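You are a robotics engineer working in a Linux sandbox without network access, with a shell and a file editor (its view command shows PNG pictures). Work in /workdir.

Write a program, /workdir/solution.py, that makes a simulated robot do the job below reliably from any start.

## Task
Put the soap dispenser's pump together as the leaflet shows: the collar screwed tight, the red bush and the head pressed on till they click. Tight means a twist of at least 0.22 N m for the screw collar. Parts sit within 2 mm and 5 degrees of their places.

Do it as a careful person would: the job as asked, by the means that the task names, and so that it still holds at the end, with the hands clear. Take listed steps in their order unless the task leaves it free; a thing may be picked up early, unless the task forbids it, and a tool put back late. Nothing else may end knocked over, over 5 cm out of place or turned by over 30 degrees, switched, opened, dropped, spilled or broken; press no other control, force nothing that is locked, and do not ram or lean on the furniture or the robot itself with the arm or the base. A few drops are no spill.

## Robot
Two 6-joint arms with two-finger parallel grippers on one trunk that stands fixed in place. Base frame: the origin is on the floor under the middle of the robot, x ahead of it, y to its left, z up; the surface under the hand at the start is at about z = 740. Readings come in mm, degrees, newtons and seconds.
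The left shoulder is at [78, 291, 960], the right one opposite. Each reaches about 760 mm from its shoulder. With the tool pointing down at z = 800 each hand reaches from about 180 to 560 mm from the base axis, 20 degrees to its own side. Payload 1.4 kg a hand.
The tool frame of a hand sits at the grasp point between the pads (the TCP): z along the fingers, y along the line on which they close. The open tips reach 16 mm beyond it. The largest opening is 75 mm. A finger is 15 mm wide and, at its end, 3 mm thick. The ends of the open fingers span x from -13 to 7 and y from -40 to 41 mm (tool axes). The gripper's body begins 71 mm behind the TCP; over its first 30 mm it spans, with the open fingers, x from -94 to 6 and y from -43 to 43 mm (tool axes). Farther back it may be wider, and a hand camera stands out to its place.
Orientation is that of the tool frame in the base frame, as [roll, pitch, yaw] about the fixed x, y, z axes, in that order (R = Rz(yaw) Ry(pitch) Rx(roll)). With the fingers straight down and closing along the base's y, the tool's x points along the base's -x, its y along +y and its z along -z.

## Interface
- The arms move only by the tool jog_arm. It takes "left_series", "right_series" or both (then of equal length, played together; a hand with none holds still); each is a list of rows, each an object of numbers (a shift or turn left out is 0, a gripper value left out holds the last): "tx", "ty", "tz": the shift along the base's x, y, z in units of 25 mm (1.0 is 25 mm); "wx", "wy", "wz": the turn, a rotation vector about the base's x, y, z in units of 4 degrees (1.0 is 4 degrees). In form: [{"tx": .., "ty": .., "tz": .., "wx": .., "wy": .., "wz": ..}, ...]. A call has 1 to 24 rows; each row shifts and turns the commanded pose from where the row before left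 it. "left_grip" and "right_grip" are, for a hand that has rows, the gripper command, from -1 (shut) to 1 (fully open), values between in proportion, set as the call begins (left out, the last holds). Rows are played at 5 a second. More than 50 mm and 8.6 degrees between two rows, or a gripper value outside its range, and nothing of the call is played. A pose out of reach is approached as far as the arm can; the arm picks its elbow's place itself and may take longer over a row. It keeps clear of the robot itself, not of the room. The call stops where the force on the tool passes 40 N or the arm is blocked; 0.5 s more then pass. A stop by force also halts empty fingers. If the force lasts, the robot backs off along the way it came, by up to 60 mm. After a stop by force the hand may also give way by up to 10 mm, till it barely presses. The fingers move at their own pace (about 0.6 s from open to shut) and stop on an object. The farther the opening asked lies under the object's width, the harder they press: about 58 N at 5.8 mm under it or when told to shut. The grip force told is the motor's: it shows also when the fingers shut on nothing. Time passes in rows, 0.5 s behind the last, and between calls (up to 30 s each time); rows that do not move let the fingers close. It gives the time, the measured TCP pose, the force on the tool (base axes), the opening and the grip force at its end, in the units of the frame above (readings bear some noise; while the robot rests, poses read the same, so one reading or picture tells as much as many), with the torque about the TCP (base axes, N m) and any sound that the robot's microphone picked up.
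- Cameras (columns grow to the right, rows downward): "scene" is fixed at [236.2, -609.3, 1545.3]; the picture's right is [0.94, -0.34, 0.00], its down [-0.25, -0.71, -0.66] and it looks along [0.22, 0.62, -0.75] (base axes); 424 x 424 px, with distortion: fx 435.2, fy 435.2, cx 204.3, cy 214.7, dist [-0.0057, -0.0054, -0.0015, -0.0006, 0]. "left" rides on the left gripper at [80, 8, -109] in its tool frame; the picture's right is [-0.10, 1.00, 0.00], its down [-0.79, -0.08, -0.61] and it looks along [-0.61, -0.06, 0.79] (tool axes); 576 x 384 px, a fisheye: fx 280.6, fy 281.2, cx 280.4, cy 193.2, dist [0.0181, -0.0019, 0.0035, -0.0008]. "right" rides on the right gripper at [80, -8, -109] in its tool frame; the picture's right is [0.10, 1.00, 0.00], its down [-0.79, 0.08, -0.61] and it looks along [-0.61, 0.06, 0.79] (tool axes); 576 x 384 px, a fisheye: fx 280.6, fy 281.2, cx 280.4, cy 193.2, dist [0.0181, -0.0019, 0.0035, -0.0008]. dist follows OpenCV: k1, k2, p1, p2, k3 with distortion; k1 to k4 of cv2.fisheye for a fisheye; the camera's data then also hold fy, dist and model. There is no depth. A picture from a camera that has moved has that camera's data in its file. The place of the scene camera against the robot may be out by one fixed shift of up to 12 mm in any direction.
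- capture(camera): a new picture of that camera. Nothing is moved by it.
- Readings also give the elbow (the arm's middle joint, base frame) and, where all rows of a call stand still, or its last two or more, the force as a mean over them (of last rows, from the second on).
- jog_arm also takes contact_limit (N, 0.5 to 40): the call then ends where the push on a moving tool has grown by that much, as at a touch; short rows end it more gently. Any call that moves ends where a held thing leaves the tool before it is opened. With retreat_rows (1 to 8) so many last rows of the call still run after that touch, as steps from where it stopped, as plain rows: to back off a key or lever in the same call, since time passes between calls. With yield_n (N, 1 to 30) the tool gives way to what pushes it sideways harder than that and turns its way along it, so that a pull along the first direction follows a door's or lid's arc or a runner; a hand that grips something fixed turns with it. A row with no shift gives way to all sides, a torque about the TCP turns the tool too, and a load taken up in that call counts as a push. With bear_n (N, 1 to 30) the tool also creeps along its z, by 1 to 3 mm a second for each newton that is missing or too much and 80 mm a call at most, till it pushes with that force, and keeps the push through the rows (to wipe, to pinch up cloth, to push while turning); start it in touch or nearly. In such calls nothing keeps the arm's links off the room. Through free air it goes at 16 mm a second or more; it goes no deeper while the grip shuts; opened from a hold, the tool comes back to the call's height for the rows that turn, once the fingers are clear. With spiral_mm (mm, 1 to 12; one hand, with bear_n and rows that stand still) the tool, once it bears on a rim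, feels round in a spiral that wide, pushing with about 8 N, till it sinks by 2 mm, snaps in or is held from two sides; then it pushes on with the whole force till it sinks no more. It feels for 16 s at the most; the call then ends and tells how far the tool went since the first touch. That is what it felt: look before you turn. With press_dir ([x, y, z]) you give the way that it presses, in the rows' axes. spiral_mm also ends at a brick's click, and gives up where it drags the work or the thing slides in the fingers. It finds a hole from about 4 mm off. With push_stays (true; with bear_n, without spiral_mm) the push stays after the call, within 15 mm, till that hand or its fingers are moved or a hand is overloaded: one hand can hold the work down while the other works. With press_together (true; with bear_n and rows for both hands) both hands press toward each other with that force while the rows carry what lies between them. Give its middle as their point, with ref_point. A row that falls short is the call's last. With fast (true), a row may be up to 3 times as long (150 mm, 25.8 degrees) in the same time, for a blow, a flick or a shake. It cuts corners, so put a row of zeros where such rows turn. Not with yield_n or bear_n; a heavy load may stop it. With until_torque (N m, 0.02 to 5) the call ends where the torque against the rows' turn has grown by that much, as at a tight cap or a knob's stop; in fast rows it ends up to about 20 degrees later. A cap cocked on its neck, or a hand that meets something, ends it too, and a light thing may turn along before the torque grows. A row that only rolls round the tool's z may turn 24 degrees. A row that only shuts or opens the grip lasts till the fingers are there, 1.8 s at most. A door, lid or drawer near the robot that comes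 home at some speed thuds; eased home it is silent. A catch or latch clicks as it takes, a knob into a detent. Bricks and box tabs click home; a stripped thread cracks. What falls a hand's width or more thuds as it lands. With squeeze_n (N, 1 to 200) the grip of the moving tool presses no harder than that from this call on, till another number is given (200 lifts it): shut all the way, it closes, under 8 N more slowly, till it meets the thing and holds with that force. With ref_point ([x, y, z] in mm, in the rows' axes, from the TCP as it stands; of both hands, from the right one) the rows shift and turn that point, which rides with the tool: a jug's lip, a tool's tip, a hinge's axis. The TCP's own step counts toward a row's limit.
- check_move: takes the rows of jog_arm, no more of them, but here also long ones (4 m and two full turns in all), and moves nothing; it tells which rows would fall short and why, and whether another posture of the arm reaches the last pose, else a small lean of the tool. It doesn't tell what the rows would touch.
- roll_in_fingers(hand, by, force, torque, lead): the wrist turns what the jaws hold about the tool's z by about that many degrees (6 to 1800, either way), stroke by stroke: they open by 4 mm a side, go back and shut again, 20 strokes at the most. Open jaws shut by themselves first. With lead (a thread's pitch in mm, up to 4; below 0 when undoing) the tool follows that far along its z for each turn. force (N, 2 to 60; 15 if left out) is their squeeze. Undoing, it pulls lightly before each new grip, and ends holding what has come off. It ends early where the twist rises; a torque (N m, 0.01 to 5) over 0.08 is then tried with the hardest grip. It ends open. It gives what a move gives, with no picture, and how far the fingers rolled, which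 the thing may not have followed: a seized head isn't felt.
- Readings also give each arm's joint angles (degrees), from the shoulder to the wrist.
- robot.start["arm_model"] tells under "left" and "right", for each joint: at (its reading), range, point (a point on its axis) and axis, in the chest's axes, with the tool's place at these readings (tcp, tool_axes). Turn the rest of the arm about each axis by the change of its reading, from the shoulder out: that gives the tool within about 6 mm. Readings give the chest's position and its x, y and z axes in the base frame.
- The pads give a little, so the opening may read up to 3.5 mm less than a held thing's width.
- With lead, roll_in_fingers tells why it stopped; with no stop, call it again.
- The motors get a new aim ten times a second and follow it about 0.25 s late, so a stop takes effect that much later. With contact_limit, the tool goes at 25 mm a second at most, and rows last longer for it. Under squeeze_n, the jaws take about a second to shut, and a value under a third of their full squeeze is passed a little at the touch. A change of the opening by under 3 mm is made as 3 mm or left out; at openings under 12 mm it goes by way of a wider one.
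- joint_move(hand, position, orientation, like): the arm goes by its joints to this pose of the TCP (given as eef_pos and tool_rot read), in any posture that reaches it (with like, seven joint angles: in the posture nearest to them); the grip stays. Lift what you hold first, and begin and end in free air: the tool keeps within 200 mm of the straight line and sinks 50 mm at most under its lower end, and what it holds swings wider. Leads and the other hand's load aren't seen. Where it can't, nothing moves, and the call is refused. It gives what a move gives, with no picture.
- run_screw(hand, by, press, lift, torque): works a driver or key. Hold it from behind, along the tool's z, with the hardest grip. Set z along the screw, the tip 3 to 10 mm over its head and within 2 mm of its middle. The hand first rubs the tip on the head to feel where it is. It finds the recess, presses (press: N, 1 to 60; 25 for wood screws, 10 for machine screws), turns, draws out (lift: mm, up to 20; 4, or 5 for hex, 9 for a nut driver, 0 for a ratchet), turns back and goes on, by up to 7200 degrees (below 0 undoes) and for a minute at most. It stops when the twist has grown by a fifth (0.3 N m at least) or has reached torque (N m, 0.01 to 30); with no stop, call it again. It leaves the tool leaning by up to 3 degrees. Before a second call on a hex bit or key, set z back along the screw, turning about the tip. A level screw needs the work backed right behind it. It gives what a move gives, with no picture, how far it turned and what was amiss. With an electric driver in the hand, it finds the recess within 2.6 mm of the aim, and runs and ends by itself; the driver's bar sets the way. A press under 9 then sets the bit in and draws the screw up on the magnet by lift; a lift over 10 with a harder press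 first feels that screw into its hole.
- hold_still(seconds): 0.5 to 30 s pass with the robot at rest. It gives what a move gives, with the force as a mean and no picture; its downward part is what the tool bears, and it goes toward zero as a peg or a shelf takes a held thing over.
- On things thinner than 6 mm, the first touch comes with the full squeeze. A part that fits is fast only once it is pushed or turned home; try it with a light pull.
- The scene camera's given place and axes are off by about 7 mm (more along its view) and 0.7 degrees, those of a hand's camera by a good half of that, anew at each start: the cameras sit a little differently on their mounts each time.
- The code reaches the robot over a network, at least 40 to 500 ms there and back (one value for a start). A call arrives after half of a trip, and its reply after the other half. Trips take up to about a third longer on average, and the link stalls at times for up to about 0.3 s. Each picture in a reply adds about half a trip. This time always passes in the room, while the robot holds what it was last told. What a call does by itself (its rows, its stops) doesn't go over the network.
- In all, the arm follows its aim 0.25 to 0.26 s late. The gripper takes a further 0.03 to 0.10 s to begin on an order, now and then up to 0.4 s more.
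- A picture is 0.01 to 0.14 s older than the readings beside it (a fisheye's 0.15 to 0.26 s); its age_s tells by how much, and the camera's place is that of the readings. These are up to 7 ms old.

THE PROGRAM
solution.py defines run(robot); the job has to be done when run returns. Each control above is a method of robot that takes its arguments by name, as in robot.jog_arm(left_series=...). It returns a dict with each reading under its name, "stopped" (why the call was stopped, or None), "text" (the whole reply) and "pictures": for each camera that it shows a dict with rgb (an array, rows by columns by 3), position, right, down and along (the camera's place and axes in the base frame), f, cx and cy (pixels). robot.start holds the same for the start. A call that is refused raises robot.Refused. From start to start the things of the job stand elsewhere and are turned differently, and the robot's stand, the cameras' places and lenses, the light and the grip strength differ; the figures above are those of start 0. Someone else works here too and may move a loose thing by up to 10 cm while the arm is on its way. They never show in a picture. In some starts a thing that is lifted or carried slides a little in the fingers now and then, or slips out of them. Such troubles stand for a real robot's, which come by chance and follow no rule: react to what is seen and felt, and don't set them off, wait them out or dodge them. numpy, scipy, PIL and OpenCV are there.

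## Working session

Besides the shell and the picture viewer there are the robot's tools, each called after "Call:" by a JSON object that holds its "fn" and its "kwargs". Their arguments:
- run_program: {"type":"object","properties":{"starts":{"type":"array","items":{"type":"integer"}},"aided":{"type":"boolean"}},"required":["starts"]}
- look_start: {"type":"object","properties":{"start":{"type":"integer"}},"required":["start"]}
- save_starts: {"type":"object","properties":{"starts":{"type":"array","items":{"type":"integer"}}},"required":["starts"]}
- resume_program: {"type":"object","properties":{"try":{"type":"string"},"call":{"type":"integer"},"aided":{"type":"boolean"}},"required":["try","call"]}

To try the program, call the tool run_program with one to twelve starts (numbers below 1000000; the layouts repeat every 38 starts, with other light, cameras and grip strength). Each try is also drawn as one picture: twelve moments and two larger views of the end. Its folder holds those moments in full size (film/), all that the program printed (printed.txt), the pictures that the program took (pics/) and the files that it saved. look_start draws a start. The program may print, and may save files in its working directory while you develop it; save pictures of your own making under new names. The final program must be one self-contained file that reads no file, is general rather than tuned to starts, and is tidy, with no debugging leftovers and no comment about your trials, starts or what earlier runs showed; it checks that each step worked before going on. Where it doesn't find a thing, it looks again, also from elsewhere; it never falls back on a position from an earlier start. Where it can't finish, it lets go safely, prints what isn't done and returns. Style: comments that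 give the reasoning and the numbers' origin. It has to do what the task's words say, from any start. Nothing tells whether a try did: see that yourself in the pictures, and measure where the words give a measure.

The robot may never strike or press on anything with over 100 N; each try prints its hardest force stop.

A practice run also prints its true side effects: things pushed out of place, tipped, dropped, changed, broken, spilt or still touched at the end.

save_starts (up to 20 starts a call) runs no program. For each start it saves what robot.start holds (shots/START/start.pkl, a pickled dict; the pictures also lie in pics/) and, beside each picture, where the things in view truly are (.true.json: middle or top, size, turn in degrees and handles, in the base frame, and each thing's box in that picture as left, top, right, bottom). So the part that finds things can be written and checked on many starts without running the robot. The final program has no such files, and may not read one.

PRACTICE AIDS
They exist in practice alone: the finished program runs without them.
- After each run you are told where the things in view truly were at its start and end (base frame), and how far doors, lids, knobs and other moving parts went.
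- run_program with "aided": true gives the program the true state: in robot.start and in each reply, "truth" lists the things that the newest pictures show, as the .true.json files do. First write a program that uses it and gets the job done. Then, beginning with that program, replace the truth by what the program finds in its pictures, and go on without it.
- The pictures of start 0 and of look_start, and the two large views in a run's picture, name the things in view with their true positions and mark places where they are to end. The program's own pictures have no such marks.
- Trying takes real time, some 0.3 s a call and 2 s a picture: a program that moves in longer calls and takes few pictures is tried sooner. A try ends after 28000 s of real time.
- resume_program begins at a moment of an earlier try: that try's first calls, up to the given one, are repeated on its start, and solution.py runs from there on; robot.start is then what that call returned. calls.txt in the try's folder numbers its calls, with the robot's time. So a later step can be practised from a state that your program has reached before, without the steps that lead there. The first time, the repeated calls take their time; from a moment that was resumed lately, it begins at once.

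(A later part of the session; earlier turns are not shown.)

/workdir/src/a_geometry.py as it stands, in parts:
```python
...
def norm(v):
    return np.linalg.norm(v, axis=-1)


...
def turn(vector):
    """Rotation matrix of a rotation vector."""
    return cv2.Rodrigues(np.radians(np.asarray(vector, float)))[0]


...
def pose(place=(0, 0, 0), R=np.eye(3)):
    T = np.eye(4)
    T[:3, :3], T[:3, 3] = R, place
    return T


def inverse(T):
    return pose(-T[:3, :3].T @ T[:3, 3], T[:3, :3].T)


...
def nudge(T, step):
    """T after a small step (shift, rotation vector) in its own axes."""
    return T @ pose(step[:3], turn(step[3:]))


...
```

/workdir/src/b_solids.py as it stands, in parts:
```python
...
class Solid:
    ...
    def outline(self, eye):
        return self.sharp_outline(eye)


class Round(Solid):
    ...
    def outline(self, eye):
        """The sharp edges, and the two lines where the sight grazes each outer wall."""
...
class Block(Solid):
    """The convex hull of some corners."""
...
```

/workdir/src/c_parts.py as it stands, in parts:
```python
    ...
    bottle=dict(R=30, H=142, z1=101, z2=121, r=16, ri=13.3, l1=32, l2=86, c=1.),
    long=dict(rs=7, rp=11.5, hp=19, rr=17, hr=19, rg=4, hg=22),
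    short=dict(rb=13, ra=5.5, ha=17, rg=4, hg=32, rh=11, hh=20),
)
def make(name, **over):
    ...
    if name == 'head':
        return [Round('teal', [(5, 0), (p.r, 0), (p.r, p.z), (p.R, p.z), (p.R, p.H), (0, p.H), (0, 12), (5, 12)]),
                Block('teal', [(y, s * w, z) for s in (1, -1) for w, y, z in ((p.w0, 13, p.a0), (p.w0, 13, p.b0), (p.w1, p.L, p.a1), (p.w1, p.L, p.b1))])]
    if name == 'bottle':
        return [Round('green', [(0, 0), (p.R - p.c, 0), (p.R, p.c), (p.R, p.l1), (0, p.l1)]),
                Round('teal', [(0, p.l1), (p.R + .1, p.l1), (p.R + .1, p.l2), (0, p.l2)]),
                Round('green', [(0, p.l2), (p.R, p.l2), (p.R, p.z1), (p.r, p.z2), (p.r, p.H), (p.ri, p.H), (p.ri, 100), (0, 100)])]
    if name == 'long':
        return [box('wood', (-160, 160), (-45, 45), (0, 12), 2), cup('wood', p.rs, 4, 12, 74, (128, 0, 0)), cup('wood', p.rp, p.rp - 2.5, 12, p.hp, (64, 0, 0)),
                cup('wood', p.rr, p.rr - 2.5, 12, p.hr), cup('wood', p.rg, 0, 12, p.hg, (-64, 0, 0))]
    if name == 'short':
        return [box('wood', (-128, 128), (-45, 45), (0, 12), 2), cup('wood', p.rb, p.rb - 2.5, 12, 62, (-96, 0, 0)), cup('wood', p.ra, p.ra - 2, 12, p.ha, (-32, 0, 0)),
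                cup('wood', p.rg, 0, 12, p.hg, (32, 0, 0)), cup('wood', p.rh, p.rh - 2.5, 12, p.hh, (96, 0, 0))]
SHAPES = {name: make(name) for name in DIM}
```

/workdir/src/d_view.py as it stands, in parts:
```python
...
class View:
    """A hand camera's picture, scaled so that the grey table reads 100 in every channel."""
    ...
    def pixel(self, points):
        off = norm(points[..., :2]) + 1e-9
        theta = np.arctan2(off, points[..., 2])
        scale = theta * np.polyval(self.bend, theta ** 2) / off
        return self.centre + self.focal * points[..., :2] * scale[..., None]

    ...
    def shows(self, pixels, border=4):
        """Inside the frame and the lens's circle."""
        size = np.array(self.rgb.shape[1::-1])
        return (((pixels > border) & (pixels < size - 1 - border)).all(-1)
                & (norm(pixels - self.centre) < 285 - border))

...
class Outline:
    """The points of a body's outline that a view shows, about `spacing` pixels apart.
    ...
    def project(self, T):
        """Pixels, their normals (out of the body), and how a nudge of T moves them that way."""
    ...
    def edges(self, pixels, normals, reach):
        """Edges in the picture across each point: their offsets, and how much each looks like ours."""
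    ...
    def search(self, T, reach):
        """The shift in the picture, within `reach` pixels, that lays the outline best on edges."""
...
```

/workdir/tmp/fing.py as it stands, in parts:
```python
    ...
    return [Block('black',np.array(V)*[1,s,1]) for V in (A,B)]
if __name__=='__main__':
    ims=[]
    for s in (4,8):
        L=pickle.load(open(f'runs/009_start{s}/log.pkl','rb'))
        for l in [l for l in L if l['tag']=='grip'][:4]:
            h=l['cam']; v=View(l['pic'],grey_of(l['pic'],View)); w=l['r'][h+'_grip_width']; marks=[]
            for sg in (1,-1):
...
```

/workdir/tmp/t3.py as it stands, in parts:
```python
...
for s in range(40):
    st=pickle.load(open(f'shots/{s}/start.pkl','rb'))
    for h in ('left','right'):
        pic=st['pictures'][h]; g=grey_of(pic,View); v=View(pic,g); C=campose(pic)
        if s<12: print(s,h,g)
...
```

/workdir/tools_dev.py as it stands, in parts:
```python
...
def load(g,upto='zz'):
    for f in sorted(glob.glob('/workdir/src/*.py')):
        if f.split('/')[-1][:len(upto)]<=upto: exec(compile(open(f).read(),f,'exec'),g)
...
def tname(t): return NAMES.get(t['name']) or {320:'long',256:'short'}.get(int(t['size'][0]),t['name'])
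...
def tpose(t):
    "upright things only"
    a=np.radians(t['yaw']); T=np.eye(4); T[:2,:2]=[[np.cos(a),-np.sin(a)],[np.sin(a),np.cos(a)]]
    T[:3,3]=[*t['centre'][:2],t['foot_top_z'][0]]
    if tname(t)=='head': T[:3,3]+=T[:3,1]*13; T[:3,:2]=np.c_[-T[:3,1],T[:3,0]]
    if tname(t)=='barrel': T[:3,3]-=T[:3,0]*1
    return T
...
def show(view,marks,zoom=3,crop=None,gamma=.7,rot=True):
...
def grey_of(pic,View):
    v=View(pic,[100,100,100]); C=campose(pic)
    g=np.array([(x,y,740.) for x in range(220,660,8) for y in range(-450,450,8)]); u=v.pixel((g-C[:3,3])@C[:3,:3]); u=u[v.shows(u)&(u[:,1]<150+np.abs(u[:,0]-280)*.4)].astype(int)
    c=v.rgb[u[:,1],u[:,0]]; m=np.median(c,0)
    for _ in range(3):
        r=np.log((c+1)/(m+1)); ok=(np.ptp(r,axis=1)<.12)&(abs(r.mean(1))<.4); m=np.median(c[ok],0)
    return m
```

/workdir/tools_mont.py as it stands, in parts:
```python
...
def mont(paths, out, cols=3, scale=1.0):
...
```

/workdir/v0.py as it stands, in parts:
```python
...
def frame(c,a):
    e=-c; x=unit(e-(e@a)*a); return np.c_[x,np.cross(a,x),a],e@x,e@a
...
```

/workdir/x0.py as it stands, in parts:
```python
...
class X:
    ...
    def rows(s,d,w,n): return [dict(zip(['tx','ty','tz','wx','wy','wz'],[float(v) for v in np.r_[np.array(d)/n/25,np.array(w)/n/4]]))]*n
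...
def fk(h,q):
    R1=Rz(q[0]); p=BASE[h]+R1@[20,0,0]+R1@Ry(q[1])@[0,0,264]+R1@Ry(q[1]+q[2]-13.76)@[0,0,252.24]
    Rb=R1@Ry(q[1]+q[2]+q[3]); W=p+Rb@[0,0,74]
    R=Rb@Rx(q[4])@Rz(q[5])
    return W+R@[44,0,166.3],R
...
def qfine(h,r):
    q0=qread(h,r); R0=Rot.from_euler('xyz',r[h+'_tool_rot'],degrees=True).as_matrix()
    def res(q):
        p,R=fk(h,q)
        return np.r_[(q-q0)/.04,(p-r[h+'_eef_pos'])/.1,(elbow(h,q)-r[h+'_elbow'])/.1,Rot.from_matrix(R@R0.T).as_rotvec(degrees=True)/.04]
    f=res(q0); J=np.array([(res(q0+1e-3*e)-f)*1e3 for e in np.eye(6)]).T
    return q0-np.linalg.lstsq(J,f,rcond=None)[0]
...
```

View /workdir/tmp/a.png

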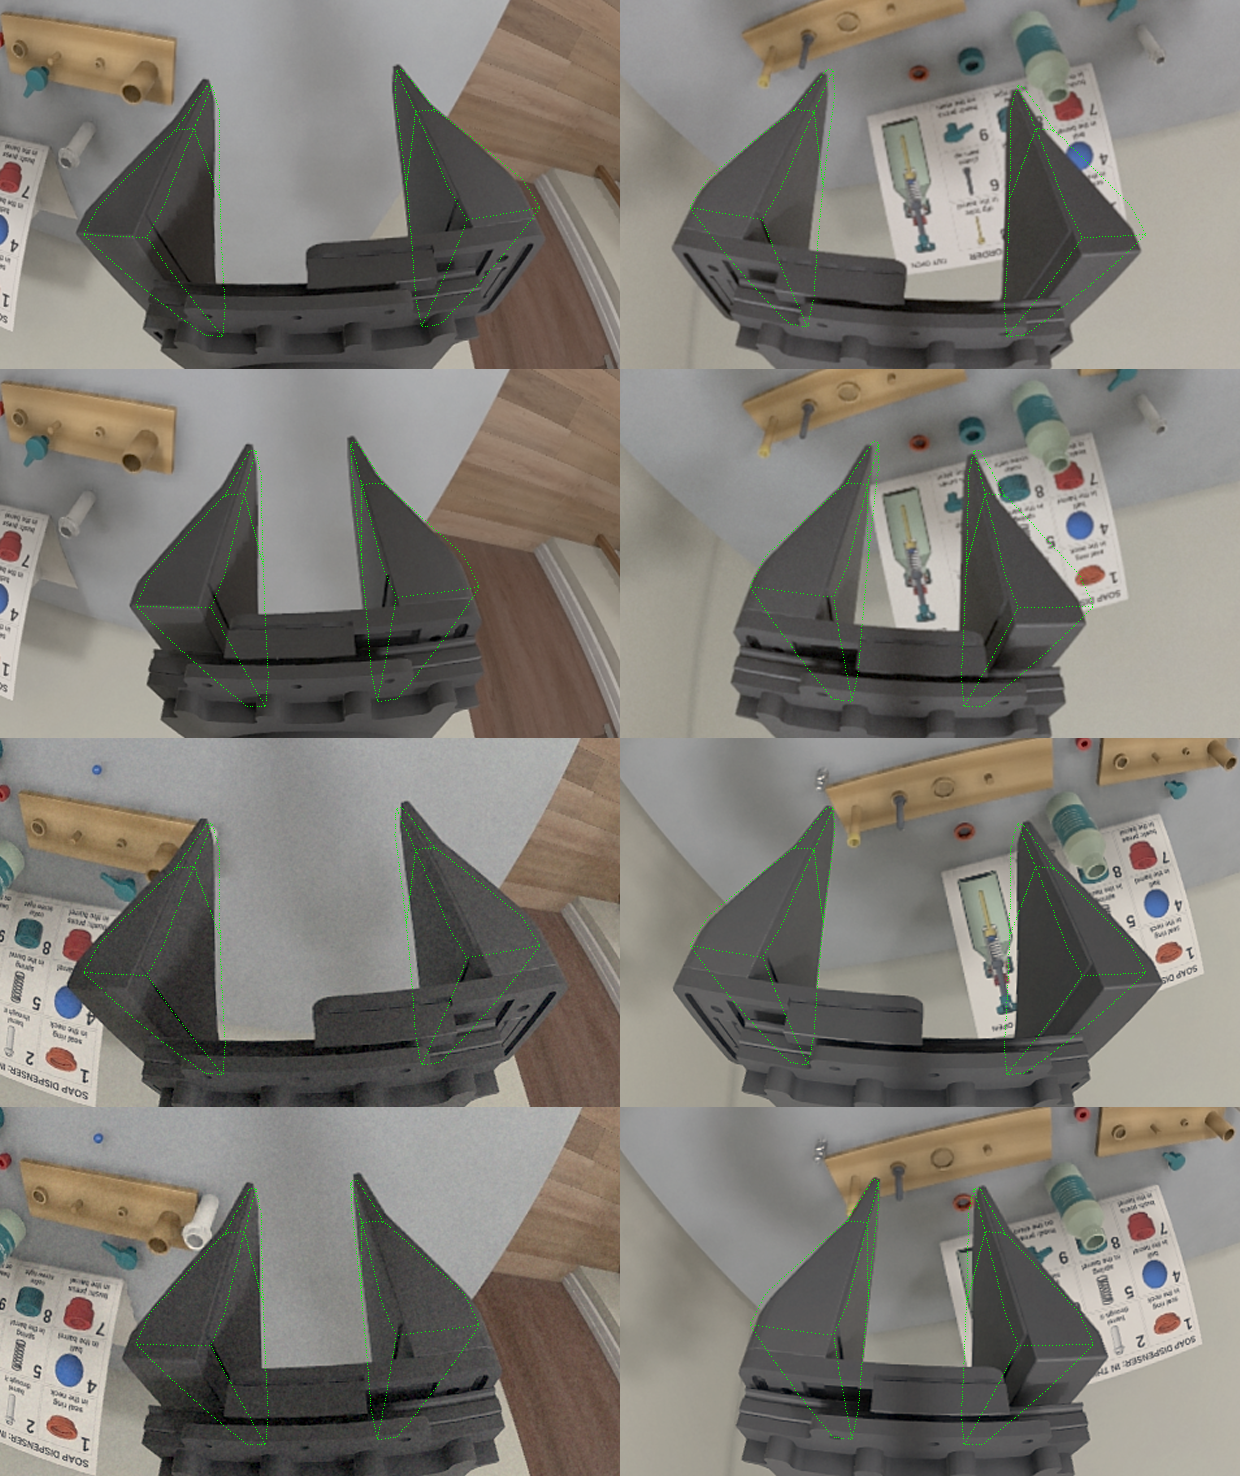

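```bash
cd /workdir && cat > tmp/fing2.py <<'EOF'
import sys; sys.path.insert(0,'/workdir')
from tools_dev import *; load(globals()); from tools_mont import mont
from scipy.spatial import cKDTree
MOUNT={'left':pose([80,8,-109],turn([-28.5,-31.35,91.73])),'right':pose([80,-8,-109],turn([-30.61,-27.72,81.03]))}
F=dict(xn=6.,xf0=-7.,t0=2.5,z1=-10.,t1=8.,xf2=-62.,y2=2.,t2=24.,xb=6.,y0=0.,zt=16.,yn=4.)
def finger(p,w):
    p=type('P',(),p); z2=-46.; k=(p.zt-p.z1)/(p.zt-z2); xf1=p.xf0+k*(p.xf2-p.xf0); y1=p.y0+k*(p.y2-p.y0); yn1=p.y0+k*(p.yn-p.y0); xn1=p.xn+k*(p.xb-p.xn)
    mid=[(xn1,yn1,p.z1),(xn1,p.t1,p.z1),(xf1,y1,p.z1),(xf1,y1+2,p.z1)]
    A=[(p.xn,p.y0,p.zt),(p.xn,p.t0,p.zt),(p.xf0,p.y0,p.zt),(p.xf0,2,p.zt)]+mid
    B=mid+[(p.xb,p.yn,z2),(p.xb,p.t2,z2),(p.xf2,p.y2,z2),(p.xf2,p.y2+8,z2)]
    return [Block('black',(np.array(V)+[0,w/2,0])*[1,s,1]) for V in (A,B) for s in (1,-1)]
BODY=[box('black',(-94,9),(-68,68),(-130,-54),5)]
obs=[];keys={}
for s in (4,8,16):
    L=pickle.load(open(f'runs/009_start{s}/log.pkl','rb'))
    for l in [l for l in L if l['tag']=='grip']+L[:6]:
        h=l['cam']; g=grey_of([m for m in L if m['tag']=='grip' and m['cam']==h][0]['pic'],View)
        obs.append((keys.setdefault((s,h),len(keys)),View(l['pic'],g),l['r'][h+'_grip_width']))
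for s in range(17,40):
    st=pickle.load(open(f'shots/{s}/start.pkl','rb'))
    for h in ('left','right'): obs.append((keys.setdefault((s,h),len(keys)),View(st['pictures'][h],grey_of(st['pictures'][h],View)),st[h+'_grip_width']))
T0=[inverse(MOUNT[h]) for s,h in keys]; T=list(T0); free=list(F); nk=len(keys)*6; F0=dict(F)
def outl(v,sol,T):
    o=Outline(v,sol,T,[(BODY,T)]); ok=o.on_rim&(o.rows[:,2]>-44)&(abs(o.rows[:,2]-F['z1'])>.01); o.rows=o.rows[ok]; o.colours=o.colours[ok]; o.on_rim=o.on_rim[ok]; return o
for k in range(len(keys)):
    _,v,w=[o for o in obs if o[0]==k][0]; o=outl(v,finger(F,w),T[k]); sh=o.search(T[k],13)[0]; u,n,J=o.project(T[k]); T[k]=nudge(T[k],np.linalg.solve(J.T@J+np.diag([1/9]*3+[2]*3),J.T@(n@sh)))
for it,blur in enumerate([5,4,3,3,2,2,1.5,1.2,1,.8,.7,.6,.6]):
    H=np.zeros((nk+len(free),)*2); g=np.zeros(len(H)); rms=[]; cache={}
    for k,v,w in obs:
        w=round(w,1)
        if w not in cache:
            cache[w]=finger(F,w),[cKDTree(np.vstack([b.edges[0] for b in finger({**F,f:F[f]+1e-3},w)])) for f in free]
        o=outl(v,cache[w][0],T[k]); u,n,J=o.project(T[k]); off,wo=o.edges(u,n,9 if it<4 else 4); wo=wo*np.exp(-.5*(off/blur)**2); tot=wo.sum(1); r=(wo*off).sum(1)/(tot+1e-9); W=tot/(tot+.15)
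        Js=[]
        for tr in cache[w][1]:
            d=(tr.data[tr.query(o.rows[:,:3])[1]]-o.rows[:,:3])*1e3; d[norm(d)>5]=0; Js.append((J[:,:3]*d).sum(1))
        A=np.c_[J,np.array(Js).T]; ix=np.r_[6*k+np.arange(6),nk+np.arange(len(free))]
        H[np.ix_(ix,ix)]+=A.T@(A*W[:,None]); g[ix]+=A.T@(W*r); rms.append(np.sqrt((W*r*r).sum()/W.sum()))
    pr=np.array([1/2.5**2]*3+[1/.5**2]*3)
    for k in range(len(keys)): H[6*k:6*k+6,6*k:6*k+6]+=np.diag(pr); g[6*k:6*k+6]-=pr*gap(T0[k],T[k])
    for j,f in enumerate(free): H[nk+j,nk+j]+=.1; g[nk+j]+=.1*(F0[f]-F[f])
    dx=np.linalg.solve(H,g)
    for k in range(len(keys)): T[k]=nudge(T[k],dx[6*k:6*k+6])
    for j,f in enumerate(free): F[f]+=dx[nk+j]
    print(it,np.mean(rms).round(3),{k:round(float(v),2) for k,v in F.items()})
print(np.sqrt(np.diag(np.linalg.inv(H)))[nk:])
E=np.array([gap(inverse(a),inverse(b)) for a,b in zip(T0,T)]); print(E[:8]); print(E.mean(0),E.std(0))
mont([show(v,[(outl(v,finger(F,w),T[k]).project(T[k])[0],(0,255,0))],2,rot=False)[230:680,150:1000] for k,v,w in obs[:2]+obs[16:20]],'tmp/a.png',2)
EOF
python3 tmp/fing2.py
```

```text
0 1.606 {'xn': 5.93, 'xf0': -7.25, 't0': 2.05, 'z1': -11.31, 't1': 6.78, 'xf2': -57.48, 'y2': 1.89, 't2': 20.42, 'xb': 7.69, 'y0': 0.23, 'zt': 14.87, 'yn': 4.0}
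1 0.865 {'xn': 6.15, 'xf0': -6.96, 't0': 2.01, 'z1': -11.38, 't1': 6.6, 'xf2': -55.79, 'y2': 1.67, 't2': 19.91, 'xb': 8.13, 'y0': 0.28, 'zt': 15.09, 'yn': 1.87}
2 0.637 {'xn': 6.37, 'xf0': -6.81, 't0': 2.07, 'z1': -12.04, 't1': 6.73, 'xf2': -58.17, 'y2': 2.16, 't2': 19.62, 'xb': 8.5, 'y0': 0.25, 'zt': 15.31, 'yn': 1.26}
3 0.525 {'xn': 6.67, 'xf0': -6.43, 't0': 2.04, 'z1': -12.59, 't1': 6.76, 'xf2': -58.97, 'y2': 2.3, 't2': 19.51, 'xb': 8.63, 'y0': 0.13, 'zt': 14.98, 'yn': 1.02}
4 0.485 {'xn': 6.88, 'xf0': -6.2, 't0': 2.17, 'z1': -12.88, 't1': 6.83, 'xf2': -58.3, 'y2': 2.08, 't2': 19.56, 'xb': 8.68, 'y0': -0.02, 'zt': 14.97, 'yn': 1.11}
5 0.408 {'xn': 7.03, 'xf0': -5.96, 't0': 2.24, 'z1': -12.95, 't1': 6.82, 'xf2': -58.43, 'y2': 2.11, 't2': 19.63, 'xb': 8.64, 'y0': -0.12, 'zt': 14.76, 'yn': 1.14}
6 0.365 {'xn': 7.14, 'xf0': -5.77, 't0': 2.27, 'z1': -12.95, 't1': 6.79, 'xf2': -58.51, 'y2': 2.08, 't2': 19.68, 'xb': 8.63, 'y0': -0.2, 'zt': 14.65, 'yn': 1.18}
7 0.339 {'xn': 7.17, 'xf0': -5.7, 't0': 2.31, 'z1': -12.95, 't1': 6.77, 'xf2': -58.34, 'y2': 2.01, 't2': 19.65, 'xb': 8.67, 'y0': -0.23, 'zt': 14.64, 'yn': 1.2}
8 0.326 {'xn': 7.16, 'xf0': -5.66, 't0': 2.35, 'z1': -12.96, 't1': 6.76, 'xf2': -58.3, 'y2': 1.97, 't2': 19.57, 'xb': 8.76, 'y0': -0.24, 'zt': 14.68, 'yn': 1.2}
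9 0.319 {'xn': 7.11, 'xf0': -5.66, 't0': 2.41, 'z1': -12.97, 't1': 6.75, 'xf2': -58.23, 'y2': 1.94, 't2': 19.45, 'xb': 8.87, 'y0': -0.23, 'zt': 14.74, 'yn': 1.2}
10 0.314 {'xn': 7.04, 'xf0': -5.71, 't0': 2.47, 'z1': -12.96, 't1': 6.75, 'xf2': -58.07, 'y2': 1.91, 't2': 19.35, 'xb': 8.95, 'y0': -0.21, 'zt': 14.83, 'yn': 1.2}
11 0.308 {'xn': 6.94, 'xf0': -5.79, 't0': 2.55, 'z1': -12.94, 't1': 6.75, 'xf2': -57.8, 'y2': 1.86, 't2': 19.25, 'xb': 9.04, 'y0': -0.18, 'zt': 14.97, 'yn': 1.2}
12 0.306 {'xn': 6.86, 'xf0': -5.86, 't0': 2.6, 'z1': -12.92, 't1': 6.77, 'xf2': -57.61, 'y2': 1.82, 't2': 19.21, 'xb': 9.07, 'y0': -0.15, 'zt': 15.07, 'yn': 1.2}
[0.35 0.36 0.04 0.37 0.04 0.63 0.09 0.15 0.35 0.03 0.36 0.05]
[[-0.33  1.57 -0.42 -0.24  0.71 -0.65]
 [ 2.84 -1.36  0.55  0.13 -0.11 -0.21]
 [-0.83  0.55  7.42 -0.28  0.31  0.07]
 [-0.38  0.53  4.67  0.18 -0.33  0.41]
 [ 1.78  0.04 -2.75  0.09  0.62  0.13]
 [-0.35 -0.91  8.43 -0.06 -0.18 -0.24]
 [ 1.65  1.74  3.32  0.01  0.32  0.32]
 [ 2.07 -3.47  3.    0.1  -0.18  0.07]]
[0.29 0.12 0.16 0.04 0.05 0.01] [2.27 2.09 4.72 0.21 0.33 0.22]
```

View /workdir/tmp/a.png

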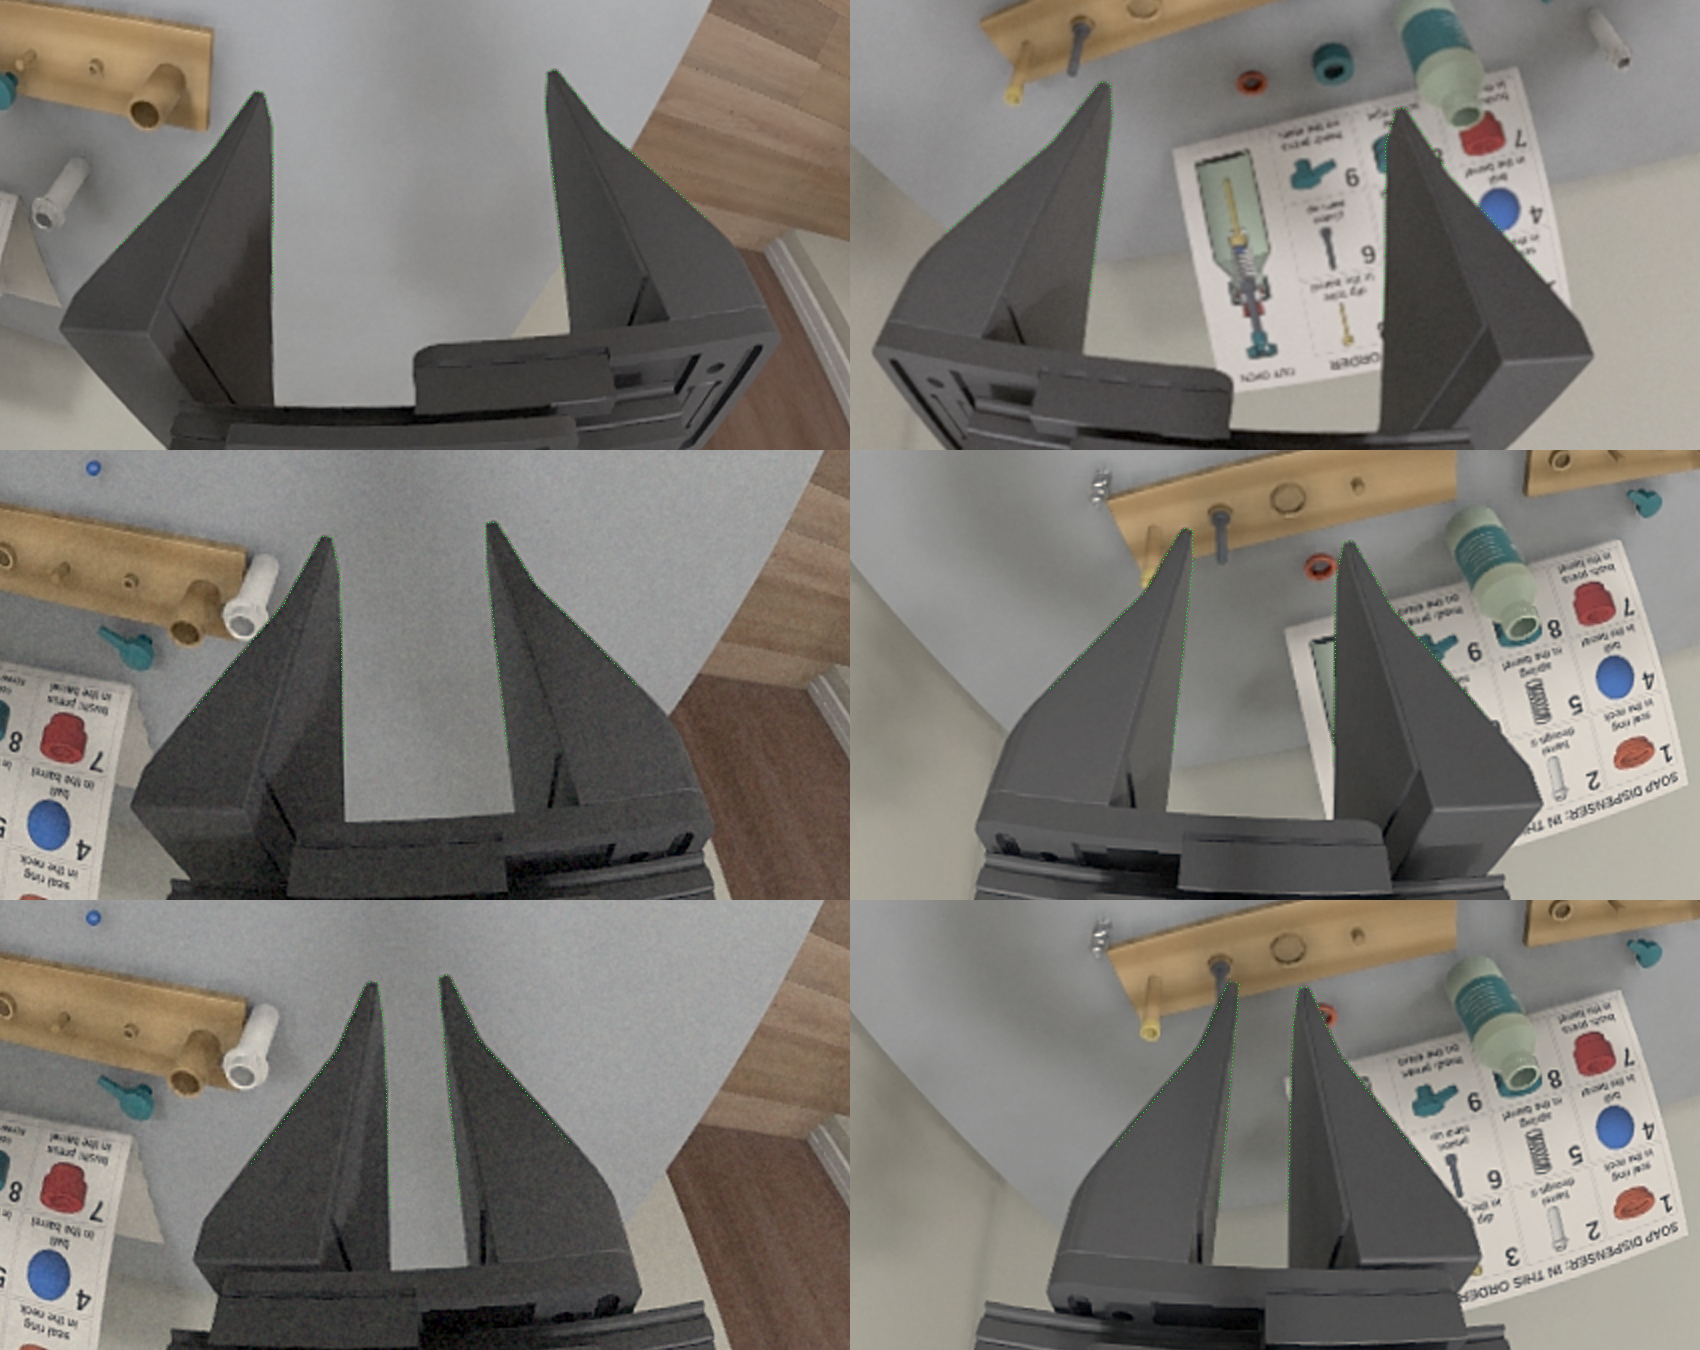

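```bash
cd /workdir && cat >> src/c_parts.py <<'EOF'


def gripper(opening):
    """The fingers (a tip and a root each) and, last, the body behind them, in the tool's frame.
    A section gives z, the edge towards the camera and the far edge (x), inner and outer face (y)."""
    sections = [(15.7, 6.4, -6.3, 0.0, 2.6), (-12.3, 7.4, -30.0, 0.7, 6.8), (-58, 9.0, -68.8, 1.9, 24.0)]
    rings = [[(near, inner, z), (near, outer, z), (far, inner, z), (far, inner + 2, z)]
             for z, near, far, inner, outer in sections]
    fingers = [Block('black', (np.array(a + b) + [0, opening / 2, 0]) * [1, side, 1])
               for a, b in zip(rings, rings[1:]) for side in (1, -1)]
    reach = max(45, opening / 2 + 26)
    return fingers + [box('black', (-94, 11), (-reach, reach), (-130, -53), 20)]
EOF
cat > tmp/ba.py <<'EOF'
import sys; sys.path.insert(0,'/workdir')
from tools_dev import *; load(globals()); from tools_mont import mont
from scipy.spatial import cKDTree
import x0,time
MOUNT={'left':pose([80,8,-109],turn([-28.5,-31.35,91.73])),'right':pose([80,-8,-109],turn([-30.61,-27.72,81.03]))}
def adj(T):
    R,p=T[:3,:3],T[:3,3]; A=np.zeros((6,6)); A[:3,:3]=A[3:,3:]=R; A[:3,3:]=np.radians(np.cross(p,R.T).T); return A
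def mount_fit(views,h):
    T0=inverse(MOUNT[h]); T=T0
    def outl(v,w,T):
        g=gripper(w); o=Outline(v,g,T); ok=o.on_rim&(o.rows[:,2]>-44)&(abs(o.rows[:,2]+12.3)>.01); o.rows=o.rows[ok]; o.colours=o.colours[ok]; o.on_rim=o.on_rim[ok]; return o
    v,w=views[0]; o=outl(v,w,T); sh=o.search(T,13)[0]; u,n,J=o.project(T); T=nudge(T,np.linalg.solve(J.T@J+np.diag([1/9]*3+[2]*3),J.T@(n@sh)))
    for blur in [5,4,3,2,1.5,1,.8,.6,.6]:
        A=adj(MOUNT[h]); H=np.linalg.inv(A@np.diag([2.3,2.3,4.7,.35,.35,.35])**2@A.T); g=-H@gap(T0,T)
        for v,w in views:
            o=outl(v,w,T); u,n,J=o.project(T); off,wo=o.edges(u,n,9); wo=wo*np.exp(-.5*(off/blur)**2); tot=wo.sum(1); r=(wo*off).sum(1)/(tot+1e-9); W=tot/(tot+.15); H=H+J.T@(J*W[:,None]); g=g+J.T@(W*r)
        T=nudge(T,np.linalg.solve(H,g))
    return inverse(T)
def prepare(path):
    L=pickle.load(open(path+'/log.pkl','rb')); s=int(path.split('start')[-1]); st=pickle.load(open(f'shots/{s}/start.pkl','rb'))
    things={}
    for l in L:
        for t in l['truth']:
            if t['tilt']<2 and tname(t)!='spring': things.setdefault(tname(t),tpose(t))
    things.pop('leaflet',None)
    G={h:grey_of(st['pictures'][h],View) for h in MOUNT}; obs=[]; M={}
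    for h in MOUNT:
        M[h]=mount_fit([(View(l['pic'],G[h]),l['r'][h+'_grip_width']) for l in ([l for l in L if l['cam']==h][:4]+[l for l in L if l['cam']==h and l['tag']=='grip'])],h)
    for l in L:
        h=l['cam']; v=View(l['pic'],G[h]); q=x0.qfine(h,l['r']); C0=pose(*x0.fk(h,q))@M[h]; C=C0; P=np.diag([5,5,5,2.5,2.5,2.5])**2; grip=(gripper(l['r'][h+'_grip_width']),inverse(M[h])); ok=[]
        for n in ['short','long','collar','ring','bottle','bush','head','ball','barrel']:
            if n not in things: continue
            T=inverse(C)@things[n]; A=-adj(inverse(T)); S=A@P@A.T+np.diag([.5,.5,.5,.3,.3,.3])**2
            reach=min(35,3*np.sqrt(np.linalg.eigvalsh(S[:3,:3]).max())/norm(T[:3,3])*280)
            f=Fit(v,SHAPES[n],T,S,[grip],reach)
            if f.count<25 or f.share<.55: continue
            eta=f.pull+f.info@gap(T,f.T); K=P@A.T@np.linalg.inv(np.eye(6)+f.info@S); C=nudge(C,K@eta); P=P-K@f.info@A@P; ok.append(n)
        print(len(obs),h,gap(C0,C),np.sqrt(np.diag(P)).max().round(1),ok,file=sys.stderr if 0 else open('tmp/ba.log','a'))
        obs.append(dict(h=h,pic=l['pic'],grey=G[h],q=q,C=C,w=l['r'][h+'_grip_width'],ok=ok,tag=l['tag'],r=l['r'],dir=l.get('dir')))
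    return dict(things=things,obs=obs,M=M)
if __name__=='__main__':
    for p in sys.argv[1:]:
        pickle.dump(prepare('runs/'+p),open(f'tmp/prep_{p}.pkl','wb'))
EOF
sed -i "s/box('wood', (-160, 160), (-45, 45)/box('wood', (-p.L, p.L), (-p.W, p.W)/; s/box('wood', (-128, 128), (-45, 45)/box('wood', (-p.L, p.L), (-p.W, p.W)/; s/long=dict(/long=dict(L=160, W=45, /; s/short=dict(/short=dict(L=128, W=45, /" src/c_parts.py
rm -f tmp/ba.log; export OMP_NUM_THREADS=1 OPENBLAS_NUM_THREADS=1; time (python3 tmp/ba.py 006_start4 009_start4 & python3 tmp/ba.py 009_start8 009_start16; wait); head -40 tmp/ba.log | cut -c1-170
```

```text
0 right [-2.22 -0.96 -2.25 -1.78 -0.29 -3.19] 3.2 ['collar', 'ring']
1 right [ 1.31 -3.37 -0.8  -1.7  -1.1  -3.91] 2.7 ['collar', 'ring']
2 right [ 0.96 -3.11  1.3  -1.65 -0.81 -3.58] 2.0 ['collar', 'ring', 'bottle']
0 left [ 5.89  3.77 -4.38  1.   -1.91  0.75] 1.0 ['short', 'long', 'collar', 'bottle', 'bush', 'head']
3 right [ 1.37 -2.76  1.77 -1.79 -0.93 -4.02] 2.0 ['collar', 'ring', 'bottle']
1 left [-4.17 11.63 -3.33  1.52  1.2   3.57] 1.1 ['short', 'collar', 'ring', 'bottle', 'bush', 'head']
4 right [ 6.95  0.37 -2.92 -1.73 -1.72 -3.01] 1.2 ['collar', 'ring']
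2 left [ 15.18  -1.9  -17.36   0.33  -2.33   2.8 ] 1.1 ['short', 'long', 'collar', 'bush', 'head']
3 left [ 2.93  6.23 -4.03  0.86 -1.89  1.02] 0.9 ['short', 'long', 'collar', 'ring', 'bottle', 'bush', 'head']
5 right [ 8.73 -1.2  -1.49 -2.32 -1.42 -3.32] 0.5 ['collar', 'ring', 'bottle', 'barrel']
4 left [ 2.68  8.72 -4.36  0.86 -1.94  1.15] 0.9 ['short', 'long', 'collar', 'ring', 'bottle', 'bush', 'head', 'barrel']
5 left [ 6.44 -0.11 -3.58  1.48 -0.78  2.58] 0.7 ['short', 'long', 'collar', 'ring', 'bottle', 'bush']
6 right [  1.39   5.24 -14.1   -1.25  -0.92  -2.98] 1.3 ['short', 'bush', 'barrel']
6 left [ 2.25  2.41 -0.63  0.22 -1.75  1.11] 0.9 ['short', 'long', 'collar', 'ring', 'bottle', 'bush', 'head']
7 right [ 6.73  1.6   1.54 -1.7  -1.18 -4.09] 0.9 ['long', 'collar', 'ring', 'bottle', 'bush']
7 left [ 5.9   0.53 -1.24  0.45 -0.49  2.69] 1.1 ['short', 'long', 'collar', 'ring', 'bottle', 'bush', 'head', 'barrel']
8 right [-0.32  6.65 -1.53 -1.09 -0.66 -1.92] 1.3 ['short', 'head', 'barrel']
8 left [ 1.86 -0.12 -4.06  0.79 -0.87  2.42] 0.9 ['short', 'long', 'collar', 'ring', 'bush', 'head', 'barrel']
9 left [-0.76  1.38 -5.28  1.41 -0.61  2.56] 1.0 ['short', 'long', 'collar', 'ring', 'bottle', 'bush', 'head']
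9 left [ 4.22  1.73 -3.08  1.98  0.58  0.72] 0.7 ['short', 'bottle', 'bush', 'head', 'ball', 'barrel']
10 left [ 1.65  2.6  -3.19  0.93 -1.45  1.17] 0.9 ['short', 'long', 'collar', 'ring', 'bottle', 'bush', 'head', 'barrel']
10 left [-0.57  1.55 -3.52  2.45  0.73  0.55] 0.5 ['short', 'long', 'bottle', 'bush', 'head']
11 left [ 0.66  4.12 -2.69  1.98  0.12  2.74] 0.8 ['short', 'long', 'collar', 'ring', 'bottle', 'bush']
12 left [ 5.72  4.13 -4.57  0.84 -2.09  0.83] 1.0 ['short', 'long', 'collar', 'bottle', 'bush', 'head']
11 left [ 2.24  1.81 -1.64  1.75  0.04  0.52] 0.4 ['short', 'long', 'ring', 'bottle', 'bush', 'head', 'barrel']
13 left [ 7.75 -0.23 -0.93 -0.48 -0.65  2.84] 1.1 ['short', 'long', 'collar', 'ring', 'bottle', 'bush', 'head']
14 left [ 6.26 -0.07 -2.17  1.38 -0.37  2.65] 0.8 ['short', 'long', 'collar', 'ring', 'bottle', 'bush']
12 left [-0.82  1.66  1.93  2.42  0.85 -0.4 ] 0.5 ['short', 'collar', 'bottle', 'head', 'barrel']
15 left [11.79 -5.72 -2.13 -1.81 -1.69  2.35] 1.1 ['short', 'long', 'collar', 'ring', 'bottle', 'bush']
16 left [ 4.54 -1.35 -2.21 -0.12 -1.15  2.5 ] 0.9 ['short', 'long', 'collar', 'bush', 'head', 'barrel']
17 left [ 6.52 -0.14 -2.06  1.36 -0.44  2.69] 0.9 ['short', 'long', 'collar', 'ring', 'bottle', 'bush']
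18 left [ 0.45  4.92 -7.48  1.07 -1.38  1.85] 0.9 ['short', 'long', 'collar', 'bush', 'head', 'barrel']
19 left [ 1.53  4.11 -1.56  0.75 -1.61  0.95] 0.8 ['short', 'long', 'collar', 'ring', 'bottle', 'bush', 'head', 'barrel']
20 left [ 1.33  1.29 -2.83  1.56 -0.06  2.62] 0.9 ['short', 'long', 'collar', 'ring', 'bottle', 'bush', 'head']
21 left [16.13 -0.36 -2.33 -0.84 -1.92  1.91] 1.2 ['short', 'long', 'collar', 'bottle', 'bush', 'head']
22 left [ 5.4   1.23 -1.58  0.35 -0.39  2.65] 0.9 ['short', 'long', 'collar', 'ring', 'bottle', 'bush', 'head', 'barrel']
23 left [ 6.09  0.55 -4.02  1.5  -0.72  2.49] 0.8 ['short', 'long', 'collar', 'ring', 'bottle', 'bush', 'head']
24 left [ 3.52  4.13 -3.69  1.38 -1.84  1.62] 1.0 ['short', 'long', 'collar', 'bottle', 'bush', 'head', 'barrel']
25 left [-6.05  5.87 -0.51  1.78  0.22  1.29] 1.3 ['short', 'long', 'collar', 'bottle', 'bush']
26 left [ 4.28  5.04 -2.41  2.08 -0.38  2.36] 0.9 ['short', 'long', 'collar', 'bottle', 'bush']
real	1m0.765s
user	1m39.168s
sys	0m1.698s
```

```bash
cd /workdir && cat > tmp/ba2.py <<'EOF'
import sys; sys.path.insert(0,'/workdir'); sys.path.insert(0,'/workdir/tmp')
from ba import *
FREE=dict(ring='zf rs c ri R',barrel='r ri z1 z2 c R',tube='z ri R',piston='z r ct',bush='z rs ri R',collar='H ri t R',head='H z r L w0 w1 a0 a1 b0 b1',bottle='z1 z2 r ri l1 l2 c R',long='L W rs rp hp rr hr rg hg',short='L W rb ra ha rg hg rh hh')
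def run(D,blurs,FREE=FREE,out='tmp/ba_out.pkl'):
    free=[(n,f) for n in FREE for f in FREE[n].split()]; nf=len(free); D0={n:dict(d) for n,d in DIM.items()}
    n=nf
    for d in D:
        d.setdefault('things0',dict(d['things'])); d['ix']={}
        for k in d['things']: d['ix'][k]=n; n+=6
        for o in d['obs']: o['ix']=n; n+=6
    for blur in blurs:
        SH={k:make(k) for k in DIM}; PS={(k,f):make(k,**{f:DIM[k][f]+1e-3}) for k,f in free}
        H=np.zeros((n,n)); g=np.zeros(n); st={}
        for d in D:
            for o in d['obs']:
                v=View(o['pic'],o['grey']); B=inverse(o['C']); bodies={k:(SH[k],B@T) for k,T in d['things'].items()}; bodies['g']=(gripper(o['w']),inverse(d['M'][o['h']])); o['marks']=[]; Hc=0
                for k in d['things']:
                    T=bodies[k][1]
                    if k not in('long','short') and not v.shows(v.pixel(T[:3,3]),-40): continue
                    ol=Outline(v,SH[k],T,[b for j,b in bodies.items() if j!=k],3.)
                    if ol.count<10: continue
                    u,nn,J=ol.project(T); off,wo=ol.edges(u,nn,7 if blur>1.9 else 4); wo=wo*np.exp(-.5*(off/blur)**2); tot=wo.sum(1); r=(wo*off).sum(1)/(tot+1e-9); W=tot/(tot+.15)/.5**2
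                    o['marks'].append((k,u,r,W))
                    st.setdefault(k,[]).append((W.mean()/4,np.sqrt((W*r*r).sum()/(W.sum()+1e-9))))
                    A=[J,-J@adj(inverse(T))]; ix=[d['ix'][k]+np.arange(6),o['ix']+np.arange(6)]
                    if norm(T[:3,3])<(450 if k in('long','short','bottle') else 260):
                        eye=inverse(T)[:3,3]
                        for j,(kk,f) in enumerate(free):
                            if kk!=k: continue
                            tr=cKDTree(np.vstack([s.outline(eye)[:,:3] for s in PS[k,f]])); dd=(tr.data[tr.query(ol.rows[:,:3])[1]]-ol.rows[:,:3])*1e3; dd[norm(dd)>5]=0
                            A.append((J[:,:3]*dd).sum(1)[:,None]); ix.append([j])
                    A=np.hstack(A); ix=np.concatenate(ix); H[np.ix_(ix,ix)]+=A.T@(A*W[:,None]); g[ix]+=A.T@(W*r)
                i=o['ix']; o['info']=H[i:i+6,i:i+6].copy(); H[i:i+6,i:i+6]+=np.diag([.01]*3+[.1]*3)
            for k,i in d['ix'].items():
                pr=1/np.array([.3,.3,.05,.02,.02,.3])**2
                if k in('barrel','head'): pr[:2]=1/.6**2; pr[3:5]=1/.5**2
                if k in('tube','piston'): pr[2:5]=1/.5**2
                H[i:i+6,i:i+6]+=np.diag(pr); g[i:i+6]-=pr*gap(d['things0'][k],d['things'][k])
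        for j,(k,f) in enumerate(free): H[j,j]+=.5
        dx=np.linalg.solve(H,g)
        for j,(k,f) in enumerate(free): DIM[k][f]+=dx[j]
        for d in D:
            for k,i in d['ix'].items(): d['things'][k]=nudge(d['things'][k],dx[i:i+6])
            for o in d['obs']: o['C']=nudge(o['C'],dx[o['ix']:o['ix']+6])
        print(blur,{k:np.mean(v,0).round(2).tolist() for k,v in st.items()},flush=True)
        pickle.dump((D,DIM),open(out,'wb'))
    for k in FREE: print(k,{f:round(float(DIM[k][f]),2) for f in FREE[k].split()})
if __name__=='__main__':
    D=[pickle.load(open(f'tmp/prep_{p}.pkl','rb')) for p in ('006_start4','009_start4','009_start8','009_start16')]
    for d in D: d['obs']=[o for o in d['obs'] if len(o['ok'])>=2 and o['tag']!='grip']
    run(D,[3,3,2,2,1.5,1,1,.7])
EOF
export OMP_NUM_THREADS=1 OPENBLAS_NUM_THREADS=1; time python3 tmp/ba2.py
cat > tmp/t5.py <<'EOF'
import sys; sys.path.insert(0,'/workdir'); sys.path.insert(0,'/workdir/tmp')
from ba import *
D,dim=pickle.load(open('tmp/ba_out.pkl','rb'))
ims=[]
for o in [D[0]['obs'][i] for i in (0,8,9,12)]+[D[2]['obs'][10],D[3]['obs'][11]]:
    v=View(o['pic'],o['grey']); ims.append(show(v,[(u[W>2],(0,255,0)) for k,u,r,W in o['marks']]+[(u[W<=2],(0,0,255)) for k,u,r,W in o['marks']],1.6)[130:])
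mont(ims,'tmp/a.png',2)
EOF
python3 tmp/t5.py
```

```text
3 {'ring': [0.86, 1.21], 'tube': [0.84, 1.31], 'piston': [0.82, 0.99], 'collar': [0.86, 1.0], 'long': [0.87, 1.05], 'bottle': [0.8, 1.29], 'barrel': [0.9, 0.9], 'ball': [0.9, 1.6], 'bush': [0.87, 1.3], 'head': [0.84, 1.01], 'short': [0.88, 0.97]}
3 {'ring': [0.85, 1.32], 'tube': [0.85, 1.05], 'piston': [0.83, 0.89], 'collar': [0.87, 0.85], 'long': [0.87, 0.79], 'bottle': [0.81, 1.11], 'barrel': [0.9, 0.84], 'ball': [0.91, 1.51], 'bush': [0.88, 1.23], 'head': [0.85, 0.87], 'short': [0.89, 0.78]}
2 {'ring': [0.83, 0.79], 'tube': [0.82, 0.73], 'piston': [0.79, 0.65], 'collar': [0.85, 0.57], 'long': [0.85, 0.56], 'bottle': [0.77, 0.79], 'barrel': [0.87, 0.57], 'ball': [0.89, 0.98], 'bush': [0.84, 0.75], 'head': [0.83, 0.53], 'short': [0.86, 0.56]}
2 {'ring': [0.84, 0.72], 'tube': [0.84, 0.7], 'piston': [0.79, 0.64], 'collar': [0.84, 0.55], 'long': [0.85, 0.53], 'bottle': [0.76, 0.74], 'barrel': [0.87, 0.55], 'ball': [0.89, 0.94], 'bush': [0.84, 0.75], 'head': [0.83, 0.52], 'short': [0.86, 0.53]}
1.5 {'ring': [0.81, 0.52], 'tube': [0.8, 0.59], 'piston': [0.75, 0.52], 'collar': [0.82, 0.46], 'long': [0.83, 0.47], 'bottle': [0.73, 0.58], 'barrel': [0.85, 0.46], 'ball': [0.87, 0.66], 'bush': [0.81, 0.53], 'head': [0.81, 0.43], 'short': [0.85, 0.45]}
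1 {'ring': [0.76, 0.41], 'tube': [0.75, 0.48], 'piston': [0.7, 0.44], 'collar': [0.8, 0.38], 'long': [0.8, 0.41], 'bottle': [0.68, 0.45], 'barrel': [0.81, 0.39], 'ball': [0.85, 0.48], 'bush': [0.78, 0.41], 'head': [0.78, 0.38], 'short': [0.81, 0.39]}
1 {'ring': [0.77, 0.39], 'tube': [0.76, 0.46], 'piston': [0.71, 0.43], 'collar': [0.8, 0.34], 'long': [0.8, 0.38], 'bottle': [0.69, 0.4], 'barrel': [0.81, 0.38], 'ball': [0.85, 0.43], 'bush': [0.78, 0.4], 'head': [0.78, 0.36], 'short': [0.82, 0.36]}
0.7 {'ring': [0.72, 0.38], 'tube': [0.7, 0.42], 'piston': [0.65, 0.39], 'collar': [0.78, 0.31], 'long': [0.77, 0.37], 'bottle': [0.65, 0.36], 'barrel': [0.76, 0.39], 'ball': [0.83, 0.38], 'bush': [0.76, 0.38], 'head': [0.75, 0.36], 'short': [0.78, 0.37]}
ring {'zf': 5.97, 'rs': 11.08, 'c': 3.73, 'ri': 11.1, 'R': 16.23}
barrel {'r': 10.73, 'ri': 9.7, 'z1': 70.63, 'z2': 71.43, 'c': 1.59, 'R': 15.7}
tube {'z': 59.6, 'ri': 6.63, 'R': 7.53}
piston {'z': 12.55, 'r': 4.67, 'ct': 0.97}
bush {'z': 5.17, 'rs': 8.18, 'ri': 5.21, 'R': 10.63}
collar {'H': 22.76, 'ri': 11.42, 't': 0.38, 'R': 20.48}
head {'H': 24.27, 'z': 15.22, 'r': 7.9, 'L': 41.16, 'w0': 6.56, 'w1': 3.33, 'a0': 17.41, 'a1': 19.47, 'b0': 22.95, 'b1': 22.97}
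bottle {'z1': 106.07, 'z2': 123.86, 'r': 15.98, 'ri': 13.16, 'l1': 34.55, 'l2': 89.48, 'c': 2.07, 'R': 29.87}
long {'L': 160.08, 'W': 44.14, 'rs': 6.99, 'rp': 11.8, 'hp': 20.06, 'rr': 16.3, 'hr': 19.59, 'rg': 5.29, 'hg': 25.63}
short {'L': 127.81, 'W': 43.96, 'rb': 13.68, 'ra': 5.05, 'ha': 18.08, 'rg': 4.38, 'hg': 31.36, 'rh': 11.32, 'hh': 19.96}
real	4m21.664s
user	4m19.472s
sys	0m1.604s
```

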